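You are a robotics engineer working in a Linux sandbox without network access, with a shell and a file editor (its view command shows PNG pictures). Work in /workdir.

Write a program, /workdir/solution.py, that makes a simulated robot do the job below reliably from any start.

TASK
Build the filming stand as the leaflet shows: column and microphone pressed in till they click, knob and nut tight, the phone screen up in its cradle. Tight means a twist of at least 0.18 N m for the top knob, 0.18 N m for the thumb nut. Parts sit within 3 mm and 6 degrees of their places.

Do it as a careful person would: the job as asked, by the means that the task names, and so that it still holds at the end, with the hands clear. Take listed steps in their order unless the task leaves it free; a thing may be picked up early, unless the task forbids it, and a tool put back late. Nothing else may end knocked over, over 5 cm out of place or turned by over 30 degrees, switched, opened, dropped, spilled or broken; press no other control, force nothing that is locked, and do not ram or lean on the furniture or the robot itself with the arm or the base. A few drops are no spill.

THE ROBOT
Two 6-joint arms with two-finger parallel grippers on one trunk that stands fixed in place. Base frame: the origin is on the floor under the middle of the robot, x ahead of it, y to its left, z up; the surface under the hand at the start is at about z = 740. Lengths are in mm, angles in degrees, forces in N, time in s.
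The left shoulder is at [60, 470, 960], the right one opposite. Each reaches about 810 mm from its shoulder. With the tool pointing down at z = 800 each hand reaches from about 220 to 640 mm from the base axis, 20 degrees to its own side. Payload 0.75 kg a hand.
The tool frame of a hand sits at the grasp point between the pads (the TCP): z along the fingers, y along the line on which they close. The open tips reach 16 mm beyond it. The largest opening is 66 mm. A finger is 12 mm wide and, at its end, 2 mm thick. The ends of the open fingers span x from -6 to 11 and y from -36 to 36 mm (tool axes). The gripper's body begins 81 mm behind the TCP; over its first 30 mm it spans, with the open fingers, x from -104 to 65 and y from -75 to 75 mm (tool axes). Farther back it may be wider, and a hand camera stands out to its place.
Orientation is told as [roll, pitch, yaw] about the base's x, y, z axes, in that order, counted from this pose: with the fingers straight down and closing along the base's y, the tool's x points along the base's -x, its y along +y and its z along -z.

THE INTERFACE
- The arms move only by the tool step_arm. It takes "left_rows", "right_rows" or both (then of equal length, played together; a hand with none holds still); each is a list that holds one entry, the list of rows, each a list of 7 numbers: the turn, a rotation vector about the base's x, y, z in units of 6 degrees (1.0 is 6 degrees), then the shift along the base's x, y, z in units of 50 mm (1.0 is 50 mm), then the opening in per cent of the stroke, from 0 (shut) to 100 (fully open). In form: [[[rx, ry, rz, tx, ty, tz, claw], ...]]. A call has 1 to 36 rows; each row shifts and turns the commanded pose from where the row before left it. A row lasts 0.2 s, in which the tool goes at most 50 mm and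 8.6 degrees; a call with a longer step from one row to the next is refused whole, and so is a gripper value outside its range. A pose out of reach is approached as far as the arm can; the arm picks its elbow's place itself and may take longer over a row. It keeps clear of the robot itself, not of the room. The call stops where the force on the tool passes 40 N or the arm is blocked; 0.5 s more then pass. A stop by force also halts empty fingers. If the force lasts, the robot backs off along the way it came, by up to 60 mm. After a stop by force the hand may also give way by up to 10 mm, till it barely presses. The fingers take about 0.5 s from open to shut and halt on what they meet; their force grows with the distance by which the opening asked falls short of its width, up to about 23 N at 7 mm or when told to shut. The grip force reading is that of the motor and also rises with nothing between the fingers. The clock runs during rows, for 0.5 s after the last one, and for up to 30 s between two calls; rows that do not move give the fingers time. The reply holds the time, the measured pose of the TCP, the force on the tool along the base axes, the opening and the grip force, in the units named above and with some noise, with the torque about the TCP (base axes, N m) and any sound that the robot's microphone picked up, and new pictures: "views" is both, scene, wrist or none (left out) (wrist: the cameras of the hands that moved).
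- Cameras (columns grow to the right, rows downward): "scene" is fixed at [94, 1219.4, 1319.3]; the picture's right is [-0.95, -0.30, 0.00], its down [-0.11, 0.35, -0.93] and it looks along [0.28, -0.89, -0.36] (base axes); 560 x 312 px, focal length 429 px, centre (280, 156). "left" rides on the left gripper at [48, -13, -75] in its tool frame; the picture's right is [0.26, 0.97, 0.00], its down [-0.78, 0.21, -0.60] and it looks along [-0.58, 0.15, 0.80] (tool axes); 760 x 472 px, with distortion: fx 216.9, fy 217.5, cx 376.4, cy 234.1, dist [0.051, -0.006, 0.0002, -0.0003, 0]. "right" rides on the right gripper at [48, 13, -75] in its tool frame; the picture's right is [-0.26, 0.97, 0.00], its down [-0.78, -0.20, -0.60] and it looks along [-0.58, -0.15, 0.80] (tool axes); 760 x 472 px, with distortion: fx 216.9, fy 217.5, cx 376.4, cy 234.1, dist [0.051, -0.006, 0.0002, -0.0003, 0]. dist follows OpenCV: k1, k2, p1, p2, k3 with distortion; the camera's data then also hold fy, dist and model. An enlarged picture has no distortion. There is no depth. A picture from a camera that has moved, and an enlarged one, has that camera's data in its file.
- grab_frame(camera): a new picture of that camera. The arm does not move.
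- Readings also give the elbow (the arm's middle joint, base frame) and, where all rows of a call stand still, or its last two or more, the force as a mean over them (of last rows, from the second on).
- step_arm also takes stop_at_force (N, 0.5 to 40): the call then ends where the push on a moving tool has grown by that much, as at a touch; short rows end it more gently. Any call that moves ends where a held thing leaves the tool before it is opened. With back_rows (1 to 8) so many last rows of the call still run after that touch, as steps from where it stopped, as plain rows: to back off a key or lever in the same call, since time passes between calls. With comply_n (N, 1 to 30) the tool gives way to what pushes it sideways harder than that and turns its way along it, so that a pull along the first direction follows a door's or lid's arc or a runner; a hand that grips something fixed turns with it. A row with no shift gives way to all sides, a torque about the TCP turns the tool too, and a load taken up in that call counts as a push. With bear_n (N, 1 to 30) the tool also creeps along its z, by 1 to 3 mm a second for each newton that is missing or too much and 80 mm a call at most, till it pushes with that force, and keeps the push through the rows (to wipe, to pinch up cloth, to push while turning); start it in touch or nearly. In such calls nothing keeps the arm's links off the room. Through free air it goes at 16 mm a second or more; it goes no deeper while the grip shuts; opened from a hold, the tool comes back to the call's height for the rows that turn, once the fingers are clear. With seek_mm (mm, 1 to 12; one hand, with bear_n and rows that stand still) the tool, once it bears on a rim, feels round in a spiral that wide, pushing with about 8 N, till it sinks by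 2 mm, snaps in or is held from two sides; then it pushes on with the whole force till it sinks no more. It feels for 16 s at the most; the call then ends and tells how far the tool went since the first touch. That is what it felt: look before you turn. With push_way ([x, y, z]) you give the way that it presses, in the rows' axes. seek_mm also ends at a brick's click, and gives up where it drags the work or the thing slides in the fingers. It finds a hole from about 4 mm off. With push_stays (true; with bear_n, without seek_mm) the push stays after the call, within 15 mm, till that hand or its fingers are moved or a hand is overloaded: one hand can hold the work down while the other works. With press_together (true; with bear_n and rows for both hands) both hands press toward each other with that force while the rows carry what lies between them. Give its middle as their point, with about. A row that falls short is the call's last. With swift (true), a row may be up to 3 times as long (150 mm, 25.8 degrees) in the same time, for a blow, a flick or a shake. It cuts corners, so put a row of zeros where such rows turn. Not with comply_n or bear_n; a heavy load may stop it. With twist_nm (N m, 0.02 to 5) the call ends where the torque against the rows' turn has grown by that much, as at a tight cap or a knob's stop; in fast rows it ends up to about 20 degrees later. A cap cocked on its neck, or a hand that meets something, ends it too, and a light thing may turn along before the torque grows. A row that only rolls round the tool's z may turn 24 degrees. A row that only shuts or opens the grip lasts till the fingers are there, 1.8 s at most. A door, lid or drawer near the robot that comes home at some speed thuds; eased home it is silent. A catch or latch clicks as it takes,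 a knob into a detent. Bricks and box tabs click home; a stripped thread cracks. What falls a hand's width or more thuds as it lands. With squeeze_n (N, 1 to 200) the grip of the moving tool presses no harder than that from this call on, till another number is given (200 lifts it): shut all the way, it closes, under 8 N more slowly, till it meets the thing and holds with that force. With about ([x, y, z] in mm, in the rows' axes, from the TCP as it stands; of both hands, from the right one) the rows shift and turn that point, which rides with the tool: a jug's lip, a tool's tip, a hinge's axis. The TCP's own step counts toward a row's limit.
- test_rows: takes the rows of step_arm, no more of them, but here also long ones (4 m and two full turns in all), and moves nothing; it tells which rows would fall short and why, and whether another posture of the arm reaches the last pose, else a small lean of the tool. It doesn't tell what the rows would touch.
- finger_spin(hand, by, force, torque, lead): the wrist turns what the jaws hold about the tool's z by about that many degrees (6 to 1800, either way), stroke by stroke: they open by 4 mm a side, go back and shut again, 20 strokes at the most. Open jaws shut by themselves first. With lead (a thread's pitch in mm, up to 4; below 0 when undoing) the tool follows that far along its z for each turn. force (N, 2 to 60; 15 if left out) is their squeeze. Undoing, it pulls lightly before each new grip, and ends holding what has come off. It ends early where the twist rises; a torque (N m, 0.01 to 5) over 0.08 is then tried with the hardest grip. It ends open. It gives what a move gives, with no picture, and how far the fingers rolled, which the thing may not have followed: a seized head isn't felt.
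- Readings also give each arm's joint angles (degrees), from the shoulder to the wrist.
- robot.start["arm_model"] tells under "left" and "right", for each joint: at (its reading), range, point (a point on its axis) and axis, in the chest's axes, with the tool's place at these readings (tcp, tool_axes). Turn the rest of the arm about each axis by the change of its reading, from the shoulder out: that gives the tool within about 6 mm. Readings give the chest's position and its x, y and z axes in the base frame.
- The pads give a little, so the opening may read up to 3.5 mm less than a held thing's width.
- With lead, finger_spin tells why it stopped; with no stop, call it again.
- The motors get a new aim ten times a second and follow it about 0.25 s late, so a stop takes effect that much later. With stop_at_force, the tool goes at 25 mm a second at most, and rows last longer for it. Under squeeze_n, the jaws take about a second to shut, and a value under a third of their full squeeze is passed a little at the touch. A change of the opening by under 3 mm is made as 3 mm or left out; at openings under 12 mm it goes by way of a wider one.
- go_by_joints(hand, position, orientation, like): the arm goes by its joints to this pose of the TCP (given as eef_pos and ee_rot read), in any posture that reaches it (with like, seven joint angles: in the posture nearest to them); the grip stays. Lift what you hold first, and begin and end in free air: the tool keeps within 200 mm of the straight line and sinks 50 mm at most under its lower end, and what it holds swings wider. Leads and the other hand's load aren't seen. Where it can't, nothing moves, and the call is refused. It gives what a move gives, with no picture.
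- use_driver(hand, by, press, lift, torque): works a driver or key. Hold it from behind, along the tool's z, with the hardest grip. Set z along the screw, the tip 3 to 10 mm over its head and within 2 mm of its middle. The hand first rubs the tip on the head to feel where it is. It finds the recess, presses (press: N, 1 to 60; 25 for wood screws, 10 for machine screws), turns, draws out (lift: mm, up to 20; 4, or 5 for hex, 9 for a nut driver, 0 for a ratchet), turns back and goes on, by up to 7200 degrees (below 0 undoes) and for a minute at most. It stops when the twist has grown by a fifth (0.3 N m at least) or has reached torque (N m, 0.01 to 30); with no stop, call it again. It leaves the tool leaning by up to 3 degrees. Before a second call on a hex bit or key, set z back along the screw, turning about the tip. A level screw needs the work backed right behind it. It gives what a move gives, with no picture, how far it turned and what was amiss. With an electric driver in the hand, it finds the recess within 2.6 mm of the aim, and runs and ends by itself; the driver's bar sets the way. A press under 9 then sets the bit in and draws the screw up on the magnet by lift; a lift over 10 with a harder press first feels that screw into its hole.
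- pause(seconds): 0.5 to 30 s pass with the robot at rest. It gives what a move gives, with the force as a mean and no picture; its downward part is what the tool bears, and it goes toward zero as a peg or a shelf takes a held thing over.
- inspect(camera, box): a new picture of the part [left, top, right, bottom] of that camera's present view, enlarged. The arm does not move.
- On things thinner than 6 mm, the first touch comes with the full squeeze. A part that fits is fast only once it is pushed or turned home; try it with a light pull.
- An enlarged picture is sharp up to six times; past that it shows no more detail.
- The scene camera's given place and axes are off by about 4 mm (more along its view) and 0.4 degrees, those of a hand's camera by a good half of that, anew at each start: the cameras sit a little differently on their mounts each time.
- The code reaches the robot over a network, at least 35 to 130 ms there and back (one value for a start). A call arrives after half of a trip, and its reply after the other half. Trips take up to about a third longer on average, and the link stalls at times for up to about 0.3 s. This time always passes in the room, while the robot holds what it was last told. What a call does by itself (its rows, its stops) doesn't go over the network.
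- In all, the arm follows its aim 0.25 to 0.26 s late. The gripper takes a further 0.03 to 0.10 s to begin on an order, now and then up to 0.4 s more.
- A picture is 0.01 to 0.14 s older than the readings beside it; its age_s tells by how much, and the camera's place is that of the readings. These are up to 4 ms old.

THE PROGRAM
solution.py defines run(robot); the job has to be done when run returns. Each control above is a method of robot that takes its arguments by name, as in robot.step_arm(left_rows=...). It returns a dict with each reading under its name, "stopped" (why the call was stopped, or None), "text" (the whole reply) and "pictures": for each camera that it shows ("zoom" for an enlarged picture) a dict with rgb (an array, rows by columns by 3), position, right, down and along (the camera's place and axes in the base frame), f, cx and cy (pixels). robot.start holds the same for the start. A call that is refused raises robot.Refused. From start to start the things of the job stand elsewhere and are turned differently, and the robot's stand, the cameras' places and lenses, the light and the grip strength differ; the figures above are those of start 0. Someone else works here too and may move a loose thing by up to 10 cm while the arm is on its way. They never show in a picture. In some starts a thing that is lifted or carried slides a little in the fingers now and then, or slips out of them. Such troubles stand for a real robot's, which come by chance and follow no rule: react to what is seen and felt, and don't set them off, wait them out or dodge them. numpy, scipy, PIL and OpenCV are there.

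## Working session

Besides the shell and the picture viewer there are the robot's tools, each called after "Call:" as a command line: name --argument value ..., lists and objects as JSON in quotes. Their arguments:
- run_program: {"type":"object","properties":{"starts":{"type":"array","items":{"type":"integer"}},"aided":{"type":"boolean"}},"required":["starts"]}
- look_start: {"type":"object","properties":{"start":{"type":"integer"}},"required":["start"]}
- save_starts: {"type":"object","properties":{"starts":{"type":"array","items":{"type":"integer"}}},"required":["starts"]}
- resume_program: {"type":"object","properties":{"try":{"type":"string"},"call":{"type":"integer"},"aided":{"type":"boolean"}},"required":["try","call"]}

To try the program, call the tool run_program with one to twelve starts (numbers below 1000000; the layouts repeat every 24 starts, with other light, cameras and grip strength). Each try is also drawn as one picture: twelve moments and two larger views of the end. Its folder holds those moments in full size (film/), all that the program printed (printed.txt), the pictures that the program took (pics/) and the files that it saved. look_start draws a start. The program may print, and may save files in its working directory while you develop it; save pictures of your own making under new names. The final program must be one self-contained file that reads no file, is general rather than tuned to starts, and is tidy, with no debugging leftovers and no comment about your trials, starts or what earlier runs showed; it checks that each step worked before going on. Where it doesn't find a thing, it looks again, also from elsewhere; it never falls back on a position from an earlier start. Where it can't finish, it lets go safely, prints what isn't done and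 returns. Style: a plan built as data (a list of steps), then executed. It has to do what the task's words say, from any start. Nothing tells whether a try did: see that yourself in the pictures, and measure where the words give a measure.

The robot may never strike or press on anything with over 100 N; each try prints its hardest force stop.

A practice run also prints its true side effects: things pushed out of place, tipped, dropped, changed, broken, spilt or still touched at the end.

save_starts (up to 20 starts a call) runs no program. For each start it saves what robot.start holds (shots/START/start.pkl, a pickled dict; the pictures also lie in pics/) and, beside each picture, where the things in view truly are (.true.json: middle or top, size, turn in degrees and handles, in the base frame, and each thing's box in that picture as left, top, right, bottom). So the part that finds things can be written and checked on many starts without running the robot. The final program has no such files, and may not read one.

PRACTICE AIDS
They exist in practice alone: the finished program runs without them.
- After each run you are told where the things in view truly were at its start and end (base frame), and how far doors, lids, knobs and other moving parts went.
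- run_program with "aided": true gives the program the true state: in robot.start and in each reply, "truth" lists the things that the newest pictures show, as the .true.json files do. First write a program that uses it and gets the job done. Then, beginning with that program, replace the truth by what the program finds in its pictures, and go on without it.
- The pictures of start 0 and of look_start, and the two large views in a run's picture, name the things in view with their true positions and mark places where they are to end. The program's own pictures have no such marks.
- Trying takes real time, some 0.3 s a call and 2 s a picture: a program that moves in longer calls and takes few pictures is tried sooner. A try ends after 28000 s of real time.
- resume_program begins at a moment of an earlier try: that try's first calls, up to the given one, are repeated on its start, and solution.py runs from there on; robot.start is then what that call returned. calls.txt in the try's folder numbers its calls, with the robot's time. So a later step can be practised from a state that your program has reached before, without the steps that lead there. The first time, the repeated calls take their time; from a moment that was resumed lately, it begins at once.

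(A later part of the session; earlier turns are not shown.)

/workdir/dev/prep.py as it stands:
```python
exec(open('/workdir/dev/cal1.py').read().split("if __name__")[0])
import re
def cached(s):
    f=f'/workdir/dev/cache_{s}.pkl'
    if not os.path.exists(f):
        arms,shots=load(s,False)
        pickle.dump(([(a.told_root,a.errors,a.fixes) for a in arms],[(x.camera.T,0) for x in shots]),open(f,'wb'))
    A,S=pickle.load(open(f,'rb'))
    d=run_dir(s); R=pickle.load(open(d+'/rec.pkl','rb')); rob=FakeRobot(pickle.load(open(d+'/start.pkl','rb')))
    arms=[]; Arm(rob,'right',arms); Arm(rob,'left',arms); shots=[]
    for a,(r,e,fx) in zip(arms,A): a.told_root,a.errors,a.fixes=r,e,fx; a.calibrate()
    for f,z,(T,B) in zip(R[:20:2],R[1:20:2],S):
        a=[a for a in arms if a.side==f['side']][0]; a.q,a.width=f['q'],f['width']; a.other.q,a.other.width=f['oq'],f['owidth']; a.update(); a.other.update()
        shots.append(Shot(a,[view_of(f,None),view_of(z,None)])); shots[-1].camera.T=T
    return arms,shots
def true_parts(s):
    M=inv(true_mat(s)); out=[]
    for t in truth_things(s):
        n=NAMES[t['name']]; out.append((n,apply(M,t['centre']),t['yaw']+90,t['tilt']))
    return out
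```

```bash
cd /workdir && cat src/b_parts.py src/h_search.py
```

```text
# ---------------------------------------------------------------------------
# The things of the job. The world frame lies in the middle of the mat's top, x away from the robot.
# A part's frame is upright and unturned when the part is built in; its origin is under its (main) hole.
# ---------------------------------------------------------------------------
MAT_HALF = np.array([150.0, 400.0])
MAT_HEIGHT, TABLE_LEVEL = 746.0, -6.0
COLUMN_AT, MIC_AT = np.array([55.1, 0.0]), np.array([55.1, -61.9])
LAMP_HOLE, BOOM_STUD, CRADLE_AT, PITCH = np.array([-53.7, 95.8]), 55.2, -89.8, 1.25


def mat_shape(grid):
    shape = Shape(2.0).loop(rect(-149.8, 149.8, -399.8, 399.8, 0))
    for x in range(-130, 131, 20) if grid else ():
        shape.line((x, -380, 0), (x, 380, 0), LINE)
    for y in range(-380, 381, 20) if grid else ():
        shape.line((-130, y, 0), (130, y, 0), LINE)
    return shape


def base_shape():
    return (Shape().post(169, 0, 11.7, foot=False).loop(rect(-76.1, 22.1, -72.9, 72.9, 11.8), LINE)
            .post(39.4, 11.7, 41.6, *COLUMN_AT).loop(square(20.3, 41.6, *COLUMN_AT))
            .post(23.5, 11.7, 29.6, *MIC_AT).ring(3.1, 29.6, *MIC_AT))


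def column_shape():
    return (Shape().prism(square(17.1, 0), square(20.1, 1.5)).post(20.1, 1.5, 27.6, foot=False)
            .post(29.5, 27.6, 33.4).post(20.1, 33.4, 193.2, foot=False)
            .prism(square(20.1, 193.2), square(16, 195.4), foot=False)
            .lathe([(3.86, 195.4), (3.86, 216.6), (3.0, 217.7)], [2]))


def mic_shape():
    return (Shape().rod(2.9, 0, 13.8, rings=[0]).rod(6.85, 13.8, 43.6, rings=[0])
            .lathe([(7.2, 43.6), (11.3, 47.9), (11.3, 65.5), (8.2, 70.6), (2.5, 73.8)], [0]))


def spacer_shape(height):
    return Shape().post(29.6, 0, height - 0.4).loop(square(20.6, height - 0.4))


def yoke_shape():
    shape = Shape().solid(rect(-17, 17, -76, 76, 0) + rect(-17, 17, -76, 76, 15.6)).loop(square(20.2, 15.6))
    corners = [(17, -116.9), (17, 116.9), (-74.9, 116.9), (-74.9, 75.1), (-17, 75.1), (-17, -75.1), (-74.9, -75.1),
               (-74.9, -116.9)]
    for z in (0.1, 15.6):
        shape.loop([(x, y, z) for x, y in corners])
    for x, y in corners:
        shape.line((x, y, 0), (x, y, 15.6))
    for side in (-1, 1):
        arm = (-74.9, 17, side * 75.1, side * 116.9)
        shape.solid(rect(*arm, 0) + rect(*arm, 15.6)).ring(14.8, 15.6, LAMP_HOLE[0], side * LAMP_HOLE[1])
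    return shape


def boom_shape():
    shape = Shape().box(-114.6, 75, -15.8, 15.8, 0.1, 15.6).loop(square(20.2, 15.6))
    shape.lathe([(3.86, 15.6), (3.86, 55), (3.0, 56)], [0, 2], BOOM_STUD)
    for x in (CRADLE_AT - 14, CRADLE_AT + 14):
        shape.rod(3.8, 15.6, 21.5, x, rings=[0])
    return shape


def disc_shape(radius, height, hole):
    return Shape().rod(radius, 0, height).ring(hole, height)


def knob_shape():
    dome = [(15 * np.cos(a), 17 + 6.8 * np.sin(a)) for a in np.radians(np.linspace(0, 80, 6))]
    return Shape().rod(8.5, 0, 4, rings=[0]).rod(15.7, 4, 17).lathe(dome)


def nut_shape():
    return Shape().rod(8.7, 0, 3.6, rings=[0]).rod(12.75, 3.6, 15.9).ring(4.1, 15.9)


def lamp_shape():
    return (Shape().lathe([(1, 0), (13.5, 0), (14.75, 1.3), (14.75, 23.6)]).rod(20, 23.6, 28.8)
            .lathe([(17, 28.8), (17, 43), (16.6, 44.5), (15.5, 45.6), (14, 46)]).ring(5, 46.2))


def cradle_shape():
    shape = Shape().solid(rect(-28.7, 28.7, -60, 60, 0) + rect(-28.7, 28.7, -60, 60, 7.8))
    wall = [(-31.5, 31), (-31.5, 62.4), (31.5, 62.4), (31.5, 31), (28.8, 31), (28.8, 59.8), (-28.8, 59.8), (-28.8, 31)]
    for side in (-1, 1):
        for z in (0.1, 7.8):
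            shape.line((side * 28.7, -31, z), (side * 28.7, 31, z))
        shape.ring(4.2, 7.8, side * 14).loop(rect(-20, 20, side * 31, side * 52.5, 7.8))
        shape.loop([(x, side * y, 14.7) for x, y in wall])
        for x, y in wall[:4]:
            shape.line((x, side * y, 0), (x, side * y, 14.7))
        for (x0, y0), (x1, y1) in zip(wall[:3], wall[1:4]):
            shape.line((x0, side * y0, 0.1), (x1, side * y1, 0.1))
        for x0, x1, y0 in ((-31.5, -28.8, 31), (28.8, 31.5, 31), (-31.5, 31.5, 59.8)):
            shape.solid(rect(x0, x1, side * y0, side * 62.4, 0) + rect(x0, x1, side * y0, side * 62.4, 14.7))
    return shape


def phone_shape():
    shape = Shape().box(-27.6, 27.6, -58.5, 58.5, 0.6, 8.4).ring(4.2, 8.7, 0, -49.5)
    return shape.line((-26, -40.2, 8.7), (26, -40.2, 8.7)).line((-26, 52.7, 8.7), (26, 52.7, 8.7))


def slab(x0, x1, y0, y1, z0, z1, **options):
    return Shape(**options).solid(rect(x0, x1, y0, y1, z0) + rect(x0, x1, y0, y1, z1))


SHAPES = {
    "base": base_shape(), "column": column_shape(), "microphone": mic_shape(),
    "short spacer": spacer_shape(55), "long spacer": spacer_shape(75), "yoke": yoke_shape(), "boom": boom_shape(),
    "washer": disc_shape(15, 9, 4.25), "weight": disc_shape(21, 11.9, 4.1), "knob": knob_shape(), "nut": nut_shape(),
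    "lamp": lamp_shape(), "cradle": cradle_shape(), "phone": phone_shape(),
    "column rest": Shape().post(44, 0, 32).loop(square(21.4, 32)),
    "microphone rest": Shape().post(26, 0, 18).ring(3.5, 18),
    "leaflet": Shape().solid(rect(-4, 250, -225, 225, 0) + rect(150, 250, -225, 225, 275)),
}


# The gripper in its tool frame. A finger's frame lies on its gripping face; side is +1 or -1 along y.
def finger_shape(side):
    tip = [(-1.3, 0, 15.8), (8.5, 0, 15.8), (-1.3, 2.5, 15.8), (8.5, 2.5, 15.8)]
    knee = [(-19, 4.5, -38), (18.5, 4.5, -38), (-19, 16, -38), (18.5, 22, -38)]
    heel = [(-25, 6, -54), (26, 6, -48), (26, 24, -48), (26, 6, -56), (26, 24, -56), (-22, 20, -54)]
    root = [(x, y, -79) for x in (-21, 21) for y in (7, 27)]
    shape = Shape(halo=1.8)
    for corners in (tip + knee, knee + heel + root):
        shape.solid([(x, side * y, z) for x, y, z in corners])
    return shape


def palm_shape(side):
    shape = Shape(halo=2.0, berth=4)
    for x0, x1, y0, y1, z0, z1 in ((-22, 22, -75, 75, -104, -79), (20, 34, -35, 35, -104, -79),
                                   (-39, 22, -23, 23, -215, -104), (-66, -38, -15, 15, -136, -104)):
        shape.solid(rect(x0, x1, y0, y1, z0) + rect(x0, x1, y0, y1, z1))
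    shape.solid([(x, y, z) for x, z in ((-108, -116), (-99, -88), (-58, -108), (-69, -139)) for y in (-23, 23)])
    return shape.solid([(x, side * y, z) for x, z in ((44, -84), (54, -70), (67, -80), (58, -94), (34, -92))
                        for y in (4, 26)])


FOREARM_SHAPE = slab(-30, 320, -28, 28, -26, 26, halo=2.0, berth=12)
UPPER_ARM_SHAPE = slab(-25, 85, -35, 35, 0, 330, halo=2.0, berth=12)

# What the arms keep clear of: the table, the wall at its right end, the robot's own stand (in its frame)
# and, till they are found, the room that the parts and the leaflet may take
TABLE_SHAPE = slab(-190, 600, -700, 700, -60, TABLE_LEVEL).solid(
    rect(-150, 150, -400, 400, -60) + rect(-150, 150, -400, 400, 0))
WALL_SHAPE = slab(-700, 600, -800, -695, -60, 900)
STAND_SHAPE = slab(-300, 175, -620, 620, 600, 833).rod(95, 833, 910, 60, 470).rod(95, 833, 910, 60, -470)
UNSEEN_SHAPE = slab(-200, 250, -480, 480, 0, 230).solid(rect(168, 500, -350, 400, 0) + rect(320, 500, -350, 400, 275))

# A part's paints from its foot up (each reaches to that height), the turn about its z that changes nothing,
# and the ways in which it can rest (tilts about its x and y), the usual one first
KINDS = {
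    "base": ({"dark": 99}, 360, [(0, 0)]),
    "yoke": ({"pale": 99}, 360, [(0, 0), (180, 0)]),
    "boom": ({"orange": 15.7, "pale": 99}, 360, [(0, 0), (90, 0), (-90, 0)]),
    "cradle": ({"dark": 99}, 180, [(0, 0), (180, 0)]),
    "phone": ({"pale": 99}, 360, [(0, 0)]),
    "column rest": ({"wood": 99}, 90, [(0, 0)]),
    "column": ({"pale": 999}, 90, [(0, 91.7)]),
    "lamp": ({"dark": 23.7, "pale": 99}, 0, [(0, 0), (0, 77), (0, 101), (0, 180)]),
    "long spacer": ({"dark": 99}, 90, [(0, 0), (0, 90)]),
    "short spacer": ({"orange": 99}, 90, [(0, 0), (0, 90)]),
    "microphone rest": ({"wood": 99}, 90, [(0, 0)]),
    "microphone": ({"pale": 13.8, "dark": 43.6, "red": 99}, 0, [(0, 83)]),
    "weight": ({"pale": 99}, 0, [(0, 0), (0, 90)]),
    "knob": ({"dark": 99}, 0, [(0, 0), (0, 90), (0, 170)]),
    "washer": ({"pale": 99}, 0, [(0, 0), (0, 90)]),
    "nut": ({"brass": 99}, 0, [(0, 0), (0, 180), (0, 90)]),
}
# ---------------------------------------------------------------------------
# Finding parts
# ---------------------------------------------------------------------------
# Each paint's tones against those of the mat: means, then standard deviations
PAINTS = {
    "mat": ((-0.1, 0.0, 0.0), (0.4, 0.08, 0.03)), "wood": ((-0.1, -0.68, -0.03), (0.4, 0.15, 0.035)),
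    "pale": ((0.15, -0.3, 0.02), (0.22, 0.08, 0.03)), "dark": ((-0.75, -0.23, 0.04), (0.33, 0.11, 0.03)),
    "orange": ((-0.25, -1.15, 0.03), (0.3, 0.3, 0.06)), "brass": ((-0.25, -0.95, -0.2), (0.3, 0.28, 0.07)),
    "red": ((-0.55, -1.0, 0.4), (0.35, 0.35, 0.16)),
}


def paints_in(view, uv):
    """The chance of each paint at these pixels."""
    if view.paints is None:
        tone, blue = tones(cv2.GaussianBlur(view.rgb, (0, 0), 0.8)), blue_and_wood(view)[0]
        tone -= np.median(tone[blue], 0) if blue.sum() > 2000 else np.float32((5.2, 0.32, -0.02))
        odds = np.stack([(1 + (((tone - np.float32(mean)) / np.float32(spread)) ** 2).sum(-1) / 8) ** -5.5
                         for mean, spread in PAINTS.values()], -1)
        view.paints = np.uint8(255 * odds / (odds.sum(-1, keepdims=True) + 0.003) + 0.5)
    return view.sample(view.paints, uv) / np.float32(255)


def paint_at(kind, points):
    layers = KINDS[kind][0]
    return np.array([list(PAINTS).index(name) for name in layers])[np.searchsorted(list(layers.values()), points[:, 2])]


def ground_at(points, base=None):
    """The height of what a thing would rest on there."""
    height = np.interp((np.abs(points[..., :2]) - MAT_HALF).max(-1), (0, 25), (0, TABLE_LEVEL))
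    if base is None:
        return height
    return np.where(np.abs((points[..., :2] - base.place[:2]) @ base.world[:2, :2]).max(-1) < 84, 11.7, height)


def resting(kind, tilts):
    """The pose in which a part so tilted lies on level ground with its middle over the origin."""
    T, shape = spin(0, tilts[0]) @ spin(1, tilts[1]), SHAPES[kind]
    return shifted(T, -np.append(apply(T, shape.middle)[:2], apply(T, shape.hull)[:, 2].min()))


def leaning(body):
    """Poses in which the body would lean over the mat's edge, if it lies on that."""
    middle = apply(body.world, body.shape.middle)
    beyond = np.abs(middle[:2]) - MAT_HALF
    if abs(beyond.max()) > body.shape.radius + 3 or body.shape.radius > 50:
        return []
    outward = np.sign(middle) * (X, Y)[beyond.argmax()]
    return [pose(middle - Z, turn(np.cross(Z, outward) * angle)) @ pose(-middle) @ body.world for angle in (12, 25, 40)]


def paint_share(body, views, hiders):
    """How well the body's paints agree with the views."""
    skin, agreement = apply(body.world, body.shape.skin), [[0.0]]
    for view in views:
        shown = view.inside(view.project(skin)) & ~view.hidden(skin, [body] + hiders)
        if shown.any():
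            chances = paints_in(view, view.project(skin[shown])[None])[0]
            agreement.append(chances[np.arange(len(chances)), paint_at(body.name, body.shape.skin[shown])])
    return float(np.concatenate(agreement).mean())


def merit_of(score):
    """How well a fit went, from 0 to 1, by the share and the number of its points that found an edge."""
    share, count = score
    return share * count / (count + 15)


def thinned(count, most):
    return np.linspace(0, count - 1, min(count, most)).astype(int)


class Search:
    """Finds parts in shots: first on plans of the edges and paints that the views agree on, then by a fit."""
    CELL, LAYER = 2.5, 4.0

    def __init__(self, shots, known):
        self.shots, self.known, self.layers = shots, known, {}
        self.base = next((body for body in known if body.name == "base"), None)
        self.grid = np.stack(np.meshgrid(np.arange(-230, 320, self.CELL), np.arange(-600, 600, self.CELL),
                                         indexing="ij"), -1)
        self.ground = ground_at(self.grid, self.base)

    def layer(self, index):
        """At a height over the ground: the edges' direction (its angle doubled), then the chance of each paint."""
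        if index not in self.layers:
            points = np.dstack([self.grid, self.ground + index * self.LAYER])
            total, weights = 0, 0.02
            for shot in self.shots:
                view, ray = shot.views[0], shot.camera.place - points
                uv, square = view.project(points), (ray ** 2).sum(-1)
                weight = np.minimum(300 * ray[..., 2].clip(0) / square, 1) ** 3 * view.inside(uv)
                weight = weight.astype(np.float32) * view.sample(shot.open, uv / 4)
                plan = view.sample(view.level(1), uv)
                gx, gy = (cv2.Sobel(plan, -1, *order) / 4 for order in ((0, 1), (1, 0)))
                xx, yy, xy = (gx * gx).mean(-1), (gy * gy).mean(-1), (gx * gy).mean(-1)
                edges = np.dstack([xx - yy, 2 * xy]) / (xx + yy + 0.1 ** 2)[..., None]
                total = total + weight[..., None] * np.dstack([edges, paints_in(view, uv)])
                weights = weights + weight
            self.layers[index] = np.moveaxis(total / weights[..., None], -1, 0).astype(np.float32, order="C")
        return self.layers[index]

    def guesses(self, kind, T, count):
        """The likeliest poses for a part that rests like T, with their scores."""
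        shape, back = SHAPES[kind], inv(T)
        eyes = apply(back, circle(450, 1000, n=6))
        points, tangents, kinds = shape.outline(apply(back, 1000 * Z))
        tangents = tangents @ T[:3, :3].T
        shown = np.mean([~shape.hides(points, eye, -0.35) for eye in eyes], 0) > 0.7
        chosen = np.flatnonzero(shown & (np.abs(tangents[:, 2]) < 0.4) & (kinds == STEP))
        chosen = chosen[thinned(len(chosen), 70)]
        faces = shape.skin[np.all([~shape.hides(shape.skin, eye, -0.35) for eye in eyes], 0)]
        faces = faces[np.argsort(-cKDTree(points).query(faces)[0].clip(0, 4), kind="stable")[:len(faces) // 2]]
        faces = faces[thinned(len(faces), 20)]
        marks, paints = apply(T, np.vstack([points[chosen], faces])), paint_at(kind, faces)
        layers = [self.layer(index) for index in np.round(marks[:, 2] / self.LAYER).astype(int)]
        tinted = np.mean([layer[2 + paint] for layer, paint in zip(layers[len(chosen):], paints)], 0)
        size = int(shape.radius / self.CELL)
        cells = np.argwhere(cv2.blur(tinted, (size, size)) > 0.06)
        flat, width = cells @ (tinted.shape[1], 1), tinted.shape[1]
        period = KINDS[kind][1] if tilt_of(T) < 5 else 360
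        bearings, found = np.degrees(np.arctan2(tangents[chosen, 1], tangents[chosen, 0])), []
        for yaw in np.linspace(0, period, max(1, int(period * shape.radius / 250)), endpoint=False):
            offsets = np.round(apply(spin(2, yaw), marks)[:, :2] / self.CELL).astype(int) @ (width, 1)
            edge, tint = np.zeros((2, len(cells)), np.float32)
            for layer, offset, angle in zip(layers, offsets, np.radians(2 * (bearings + yaw))):
                for channel, factor in enumerate((np.cos(angle), np.sin(angle))):
                    edge -= np.float32(factor) * layer[channel].take(flat + offset, mode="clip")
            for layer, offset, paint in zip(layers[len(chosen):], offsets[len(chosen):], paints):
                tint += layer[2 + paint].take(flat + offset, mode="clip")
            score = (edge / len(chosen)).clip(0) * (0.15 + tint / len(faces))
            found += [(score[i], *cells[i], yaw) for i in np.argsort(-score)[:150]]
        kept = []
        for score, i, j, yaw in sorted(found, reverse=True):
            if all(np.hypot(i - a, j - b) > 4 or abs(wrap(yaw - c, period or 1)) > 25 for _, a, b, c in kept):
                kept.append((score, i, j, yaw))
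                if len(kept) == count:
                    break
        return [(score, shifted(spin(2, yaw), (*self.grid[i, j], self.ground[i, j])) @ T) for score, i, j, yaw in kept]

    def leaflet(self):
        """Where the leaflet stands: on the edge, as long as its foot, that has wood before it and paper behind it."""
        across, wood = self.layer(0)[[0, 2 + list(PAINTS).index("wood")]]
        spots = np.stack(np.meshgrid(np.arange(165, 300, 2), np.arange(-150, 250, 10), [0]), -1).reshape(-1, 3)
        poses = shifted(spin(2, np.arange(-15, 15.5)), spots[:, None]).reshape(-1, 4, 4)

        def along_foot(plan, x):
            points = apply(poses, x * X + np.outer(np.linspace(-200, 200, 21), Y))[..., :2]
            cells = ((points - self.grid[0, 0]) / self.CELL).round().astype(int)
            return plan[cells[..., 0].clip(0, len(plan) - 1), cells[..., 1]].mean(1)

        return poses[(along_foot(across, 0) + along_foot(wood, -10) - along_foot(wood, 10)).argmax()]

    def overlaps(self, body):
        core = body.shape.middle + 0.7 * (body.shape.skin - body.shape.middle)
        points = apply(body.world, core)
        return any((other.shape.distance(apply(inv(other.world), points), 1) < -1).mean() > 0.25
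                   for other in self.known if not other.name.endswith("rest"))

    def rate(self, body):
        """Fits the body to the nearest shots; returns its merit there."""
        middle = apply(body.world, body.shape.middle)
        shots = [shot for shot in self.shots if shot.sees(middle, self.known)]
        shots = sorted(shots, key=lambda shot: norm(shot.camera.place - middle))[:5]
        views = [shot.views[int(shot.views[1].inside(shot.views[1].project(middle), 15))] for shot in shots]
        score = fit(views, [body], {body: (4, 4, 3, 4, 4, 4)}, self.known, (6, 4, 2, 1))[body]
        return merit_of(score) * min(1, paint_share(body, views, self.known) / 0.3)

    def find(self, kind, hints=()):
        """The thing of this kind that shows best, or None. hints: poses in which it may well be."""
        usual, *others = [resting(kind, tilts) for tilts in KINDS[kind][2]]
        hints = [*hints, *(body.world @ pose(4 * Z) for body in self.known if body.name == kind + " rest")]
        rated = []

        def best_of(poses, count):
            bodies = [body for body in (Body(kind, SHAPES[kind], T) for T in poses) if not self.overlaps(body)]
            rated.extend((self.rate(body), body) for body in bodies[:count])
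            return max(rated, key=lambda entry: entry[0], default=(0, None))

        for rests in ([usual] + [shifted(usual, 11.4 * Z)] * (kind == "phone"), others):
            guesses = sorted((guess for T in rests for guess in self.guesses(kind, T, 12)), key=lambda guess: -guess[0])
            merit, body = best_of(hints + [T for _, T in guesses], 4 + len(hints))
            if body and merit < 0.7:
                merit, body = best_of(leaning(body), 9)
            if merit > 0.55:
                break
        return body if merit > 0.4 else None
```

```bash
cd /workdir && cat lg.sh dv.sh dev/hook.py dev/lim.py; cat dev/mock.py; ls; ls dev
```

```text
#!/bin/bash
# usage: lg.sh RUN_startS [from call] [to call] [exclude regex]
grep -v "stock_up\|^  File\|^    \S\|^     *[~^]\|Traceback" /workdir/runs/$1/log.txt | awk -v a=${2:-0} -v b=${3:-99999} '$1+0>=a && $1+0<=b' | grep -Ev "${4:-zzzz}" | tr -s ' ' | sed 's/\[ /[/g; s/ \]/]/g' | cut -c1-${W:-190}
#!/bin/bash
# usage: dv.sh LIMIT [RUN K] [skip list]
cd /workdir; if [ -n "$2" ] && [ "$2" != - ]; then R="('$2',$3)"; else R=None; fi
echo "LIMIT=$1; RESUME=$R; SKIP=[$4]" > dev/cfg.py; ./build.sh dev/hook.py dev/cfg.py dev/lim.py $5

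# ---- dev hooks
import pickle,time,traceback,os
from PIL import Image
np.set_printoptions(precision=2,suppress=True,linewidth=200)
LOG=open('log.txt','w',buffering=1); DEV=dict(calls=0,t=0,n=0,t0=time.time(),fits=[],views=[])
def note(*a):
    print('%4d %5.0f'%(DEV['calls'],DEV['t']),*['%.2f'%x if isinstance(x,(float,np.floating)) else x for x in a],file=LOG)
class Spy:
    def __init__(s,r): s._r=r; s.start=r.start; s.Refused=r.Refused
    def __getattr__(s,n):
        def f(**k):
            DEV['calls']+=1; r=getattr(s._r,n)(**k); DEV['t']=r.get('time_s',DEV['t']); DEV['r']=r
            if n not in('inspect','grab_frame'):
                import re
                t=[l for l in re.sub(r"(left|right) joints allow a turn about the tool's z of: \[.*?\]|stops so far: \d+, the hardest at \d+ N","",r['text']).split('\n') if l.strip() and not l.startswith(('left_','right_','chest','time_s'))]
                if t: note('  >',*t)
            return r
        return f
def overlay(view,bodies,hiders,gamma=.7):
    im=(255*(view.rgb/255.)**gamma).astype(np.uint8)
    for t in traces_of([view],bodies,hiders,1):
        for q,m in zip(t.misses()[1],t.matched()): cv2.circle(im,(int(q[0]*16),int(q[1]*16)),13,(0,255,0) if m else (255,0,0),-1,cv2.LINE_AA,4)
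    return im[::-1,::-1] if view.camera.world[2,1]>0 else im
def freeze(views,bodies,free,hiders,radii,priors):
    ids={}
    def enc(b):
        if b is None: return None
        if id(b) not in ids:
            ids[id(b)]=[len(ids),None]; ids[id(b)][1]=(b.name,b.T.copy(),enc(b.parent),None if b.shape is None else float(b.shape.hull[:,1].mean()) if b.shape.corners else 0)
        return ids[id(b)][0]
    d=dict(views=[(cv2.imencode('.png',v.rgb)[1],v.f,v.centre,v.k,enc(v.camera),[enc(b) for b in v.blinders]) for v in views],bodies=[enc(b) for b in bodies],free={enc(b):s for b,s in free.items()},hiders=[enc(b) for b in hiders],radii=radii,priors={enc(b):T for b,T in (priors or {}).items()})
    d['nodes']=dict(ids.values()); return d
_fit=fit
def record(who,frozen,views,bodies,hiders,before,r):
    DEV['n']+=1; os.makedirs('fits',exist_ok=True); pickle.dump(frozen,open('fits/%03d.pkl'%DEV['n'],'wb'))
    note('fit%03d'%DEV['n'],who,' '.join('%s %.2f/%d'%(b.name[:6],*s) for b,s in r.items() if s[1] or len(r)<2),'|',' '.join('%s%s'%(b.name[:6],gap(T,b.T).round(1)) for b,T in before.items() if np.abs(gap(T,b.T)).max()>.6))
    if views:
        ims=[overlay(v,bodies,hiders) for v in views]; h=min(i.shape[0] for i in ims)
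        Image.fromarray(np.hstack([i[:h] for i in ims])).save('fits/%03d.jpg'%DEV['n'],quality=85)
def fit(views,bodies,free,hiders,radii=(4,2,1),priors=None):
    import sys
    who=sys._getframe(1).f_code.co_name; DEV['tries']=DEV.get('tries',0)+1
    if who in('rate','calibrate_on_mat','match'): return _fit(views,bodies,free,hiders,radii,priors)
    before={b:b.T for b in free}; frozen=freeze(views,bodies,free,hiders,radii,priors)
    r=_fit(views,bodies,free,hiders,radii,priors); record(who,frozen,views,bodies,hiders,before,r)
    return r
_match=Scout.match
def match(s,views,part,doubt,starts):
    import sys
    before={part:part.T}; frozen=freeze(views,[part],{part:doubt},s.room.things,(5,3,1.5,1),None); DEV['tries']=0
    found=_match(s,views,part,doubt,starts)
    record('%s x%d %s'%(sys._getframe(1).f_code.co_name,DEV['tries'],'' if found else 'LOST'),frozen,views,[part],s.room.things,before,_fit(views,[part],{},s.room.things,(1,)))
    return found
Scout.match=match
def desc(h):
    T=h.arm.frames(h.postures[0])[-1]; return '%s%.0f%s%s az%.0f c%.0f'%(h.arm.side[0],180-tilt_of(T),'u' if T[2,0]<0 else '^','d' if h.drop else '',np.degrees(np.arctan2(T[1,2],T[0,2])),h.cost)
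def spy(cls,name,show):
    f=getattr(cls,name)
    def g(*a,**k):
        r=f(*a,**k); note(name,*show(r,*a,**k)); return r
    setattr(cls,name,g)
spy(Builder,'choose',lambda r,s,step,*a,**k:('=====',step.part,r[0].place.round(),desc(r[1][0]),'|',desc(r[1][1]),apply(r[1][0].grasp,PINCH).round(),r[2]))
spy(Arm,'grip',lambda r,s,o:(o,s.width))
spy(Scout,'survey',lambda r,s:[a.errors.round(1) for a in s.room.arms])
spy(Scout,'seek',lambda r,s,shots:['stock_up',r,' '.join('%s%s'%(b.name[:5],b.place.round().astype(int)) for b in s.room.things)])
_init=Trouble.__init__
def _tinit(s,*a): _init(s,*a); note('TROUBLE',*a)
Trouble.__init__=_tinit
_run=run
def run(robot):
    try: _run(Spy(robot))
    except Exception: traceback.print_exc(file=LOG); print(traceback.format_exc()[-300:])
    note('real',time.time()-DEV['t0'],'cpu',time.process_time())

def save_state(b,name):
    B=b.room.things; ix=lambda x: None if x is None else B.index(x) if x in B else -1-[a.hand for a in b.room.arms].index(x)
    pickle.dump(dict(start=DEV['start'],calls=DEV['calls'],arms=[{k:getattr(a,k) for k in('told_root','errors','fixes','trim','aim','opening')}|dict(held=ix(a.held),lagstate=(a.lag.terms,a.lag.doubt)) for a in b.room.arms],
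        things=[(x.name,x.T,ix(x.parent)) for x in B],built=[ix(x) for x in b.room.built],seats={ix(x):T for x,T in b.scout.seats.items()},foreseen=b.foreseen,clicks=sum(a.clicks for a in b.room.arms)-b.clicks),open(name,'wb'))
def load_state(robot,path):
    d=pickle.load(open(path,'rb')); now=robot.start; robot.start=DEV['start']=d['start']; b=Builder(robot); DEV['calls']=d['calls']
    B=b.room.things=[Body(n,SHAPES[n],T) for n,T,_ in d['things']]; ob=lambda i: None if i is None else B[i] if i>=0 else b.room.arms[-1-i].hand
    for x,(_,_,p) in zip(B,d['things']): x.parent=ob(p)
    b.room.built=[B[i] for i in d['built']]; b.scout.seats={B[i]:T for i,T in d['seats'].items()}
    for a,s in zip(b.room.arms,d['arms']):
        a.__dict__.update({k:v for k,v in s.items() if k!='lag'}); a.lag.terms,a.lag.doubt=s.get('lagstate',(a.lag.terms,a.lag.doubt)); a.held=ob(s['held']); a.calibrate(); a.trim=s['trim']; a.read(now)
    b.placed=dict(zip([s for s in PLAN if s.action=='fit'],b.room.built[1:])); b.foreseen=d.get('foreseen',True); b.clicks=-d.get('clicks',0)
    if 'foreseen' not in d:
        B.append(Body('leaflet',SHAPES['leaflet'],pose((181,110,0))))
        for s,x in b.placed.items(): x.T=b.scout.seats[x]=pose(s.seat)
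    b.room.locate_stand(); return b
def truth(arm,names=('top knob','stand base','thumb nut')):
    DEV['k']=DEV.get('k',0)+1
    if not DEV['start'].get('truth') or DEV['k']%3: return ''
    T=arm.robot.grab_frame(camera=arm.side).get('truth') or []
    T=T['things'] if isinstance(T,dict) else T
    return [(t['name'][:9],t['centre'],t['yaw'],t['tilt']) for t in T if t['name'] in names]
SENDS=open('sends.pkl','wb')
_send=Arm.send
def _logged_send(s,aims,*a,**k):
    import sys
    f=sys._getframe(1); names=[]
    while f and len(names)<4: names.append(f.f_code.co_name); f=f.f_back
    rec=dict(side=s.side,aim0=s.aim.copy(),q0=s.q.copy(),aims=np.array(aims),held=s.held and s.held.name,who=names,tag=DEV.get('tag'),lag=s.lag.terms.copy())
    try: _send(s,aims,*a,**k)
    finally:
        pickle.dump(rec|dict(q=s.q.copy(),aim=s.aim.copy(),force=s.force,moment=DEV['r'][s.side+'_moment'],call=DEV['calls'],t=DEV['t']),SENDS); SENDS.flush()
Arm.send=_logged_send
_seek=Scout.seek
def seek(s,shots):
    import fcntl,gc,resource
    with open('/tmp/seek%d.lock'%(os.getpid()%2),'a') as f:
        fcntl.flock(f,fcntl.LOCK_EX); r=_seek(s,shots); View.level.cache_clear(); gc.collect()
    note('rss',resource.getrusage(0).ru_maxrss//1024); return r
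Scout.seek=seek
def _run(robot):
    DEV['start']=dict(robot.start)
    if RESUME: builder=load_state(robot,'/workdir/runs/%s/state_%d.pkl'%RESUME)
    else: builder=Builder(robot); builder.scout.survey()
    try:
        for k in range(RESUME[1] if RESUME else 0,LIMIT):
            save_state(builder,'state_%d.pkl'%k); note('STATE',k,'real',int(time.time()-DEV['t0']))
            if k not in SKIP: builder.carry_out(PLAN[k])
        save_state(builder,'state_%d.pkl'%LIMIT); note('STATE',LIMIT)
    except Trouble as e: print('GAVE UP',e); builder.retire(); return
    if LIMIT==len(PLAN): builder.retire(); print('DONE')
_print=print
def print(*a,**k):
    if k or not str(a[0]).startswith('Trouble in'): _print(*a,**k)
    else: _print(str(a[0])[10:80])
# mock.py LAYOUT|RUN[:K] ... : runs the plan on a perfect kinematic robot with perfect sight
exec(open('/workdir/dev/prep.py').read())
H=open('/workdir/dev/hook.py').read(); exec(H[H.index('def load_state'):H.index('def truth(')]); exec(H[H.index('def desc'):H.index('def spy(')])
import traceback
DEV={}; M=dict(t=0,calls=0,turned=0,worst=[]); V=os.environ.get('V','')
def note(*a):
    if a[0] in('TURN','ASIDE') or V: print('   ',*['%.1f'%x if isinstance(x,float) else x for x in a])
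Lag.aim=lambda s,q,ways=0: q+0
Lag.learn=lambda *a: None
def send(s,aims,openings=None):
    if openings is not None: s.opening=openings[-1]
    aims=np.array(aims); room=M['b'].room; who=sys._getframe(2).f_code.co_name
    M['t']+=.2*len(aims)+.65; M['calls']+=1
    if who=='travel':
        r=min(room.room_for(s,q,s.width if openings is None else openings[i])[0] for i,q in enumerate(aims))
        if r<3: print('    close travel',s.side,round(r,1))
    s.q=aims[-1].copy(); s.aim=s.q.copy()
    if s.opening>0: s.width=min(s.opening,66)
    elif s.hold and not s.held: s.width=max(s.hold.width-.8,0)
    s.update()
Arm.send=send; Arm.sync=lambda s: None
def bear(s,start,force): s.clicks+=force>10 and s.hold.part.name!='base'; M['t']+=1.7; return 0
Arm.bear_down=bear
_stroke=Arm.stroke
def stroke(s,axis,start,angle,opening):
    shut=s.opening==0; M['turned']=M['turned']+angle if shut else 0; _stroke(s,axis,start,angle,opening)
    M['h']=M.get('h',0)-shut*angle/360*PITCH
    return .1+.25*(shut and M['h']<0)
Arm.stroke=stroke
def pic(s,points=None): M['calls']+=1; M['t']+=.15
Arm.picture=pic
Scout.match=lambda s,*a: True
def study(s,arms,host,mouth,span,radii=None):
    M['calls']+=2
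    if host.name in('knob','nut'): M['h']=host.T[2,3]-[x for x in PLAN if x.part==host.name][0].seat[2]
    return {b:.9 for b in s.room.things}
Scout.study=study
Scout.take_stock=lambda s: print('    STOCK')
_choose=Builder.choose
def choose(s,step):
    t=time.time(); r=_choose(s,step); h=r[1]; c=h[0].cost+h[1].cost
    if c>60 or not r[2] or V or time.time()-t>5 or step.part in os.environ.get('SHOW',''): print('   ',step.part,r[0].place.round(),desc(h[0]),'|',desc(h[1]),apply(h[0].grasp,PINCH).round(),'' if r[2] else 'via %s'%h[1].part.place.round(),'%.0fs'%(time.time()-t))
    return r
Builder.choose=choose
class R0:
    Refused=Exception
def builder_for(a):
    if a.isdigit():
        s=int(a); arms,shots=cached(s); b=Builder(arms[0].robot); room=b.room; room.arms[:]=arms; room.locate_stand()
        room.things=[Body(n,SHAPES[n],T) for n,T in pickle.load(open(f'/workdir/dev/found_{s}.pkl','rb')) if n!='leaflet']
        if s==7: [x for x in room.things if x.name=='column'][0].T=pose((100,-165,4))
        room.built=[room.things[0]]; room.things.append(Body('leaflet',SHAPES['leaflet'],Search(shots,[]).leaflet()))
        for x in arms: x.q=PARKED.copy(); x.aim=x.q.copy(); x.width=x.opening=66; x.update()
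        return b,0
    run,k=(a+':0').split(':')[:2]; p=f'/workdir/runs/{run}/state_{k}.pkl'; r=R0(); r.start=pickle.load(open(p,'rb'))['start']; b=load_state(r,p)
    for x in b.room.arms: x.q=PARKED.copy(); x.aim=x.q.copy(); x.width=x.opening=66; x.update()
    return b,int(k)
def play(a):
    b,k=builder_for(a); M.update(b=b,t=0,calls=0); t0=time.time(); print('==',a)
    try:
        for step in PLAN[k:int(os.environ.get('TO',99))]: b.carry_out(step)
        b.retire()
    except Trouble as e: print('    GAVE UP',e)
    except Exception: traceback.print_exc()
    print('    sim %.0f s, %d calls, cpu %.0f s'%(M['t'],M['calls'],time.time()-t0)); return b
if __name__=='__main__':
    for a in sys.argv[1:]: play(a)
__pycache__
build.sh
dev
dv.sh
lg.sh
old
pics
runs
shots
solution.py
src
start0
a3.py
ba1.pkl
ba1.py
ba2.pkl
ba2.py
c2.py
cache_0.pkl
cache_1.pkl
cache_13.pkl
cache_4.pkl
cache_5.pkl
cache_7.pkl
cache_8.pkl
cache_9.pkl
cal1.py
cfg.py
common.py
e1.py
e2.py
e3.py
ed.py
err1.py
err2.py
f1.py
found_0.pkl
found_1.pkl
found_13.pkl
found_4.pkl
found_5.pkl
found_7.pkl
found_8.pkl
found_9.pkl
fs.py
g1.py
g2.py
g3.py
grav.py
grav2.py
hook.py
hook_rec.py
k1.py
k2.py
k3.py
kp.py
leaf.py
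leaf_a.png
leaf_b.png
leaf_b2.png
lf.py
lf2.py
lf3.py
lib0.py
lib1.py
lim.py
m1.py
mock.py
o2.py
ortho.py
p1.py
p2.py
plat.py
prep.py
pshapes.py
s1.py
scenes.png
sheet.png
sheet.py
snaps.py
st.py
tab.py
thaw.py
x1.py
x10.py
x11.py
x12.py
x13.py
x14.py
x15.py
x16.py
x17.py
x2.py
x3.py
x4.py
x5.py
x6.py
x7.py
x8.py
x9.py
```

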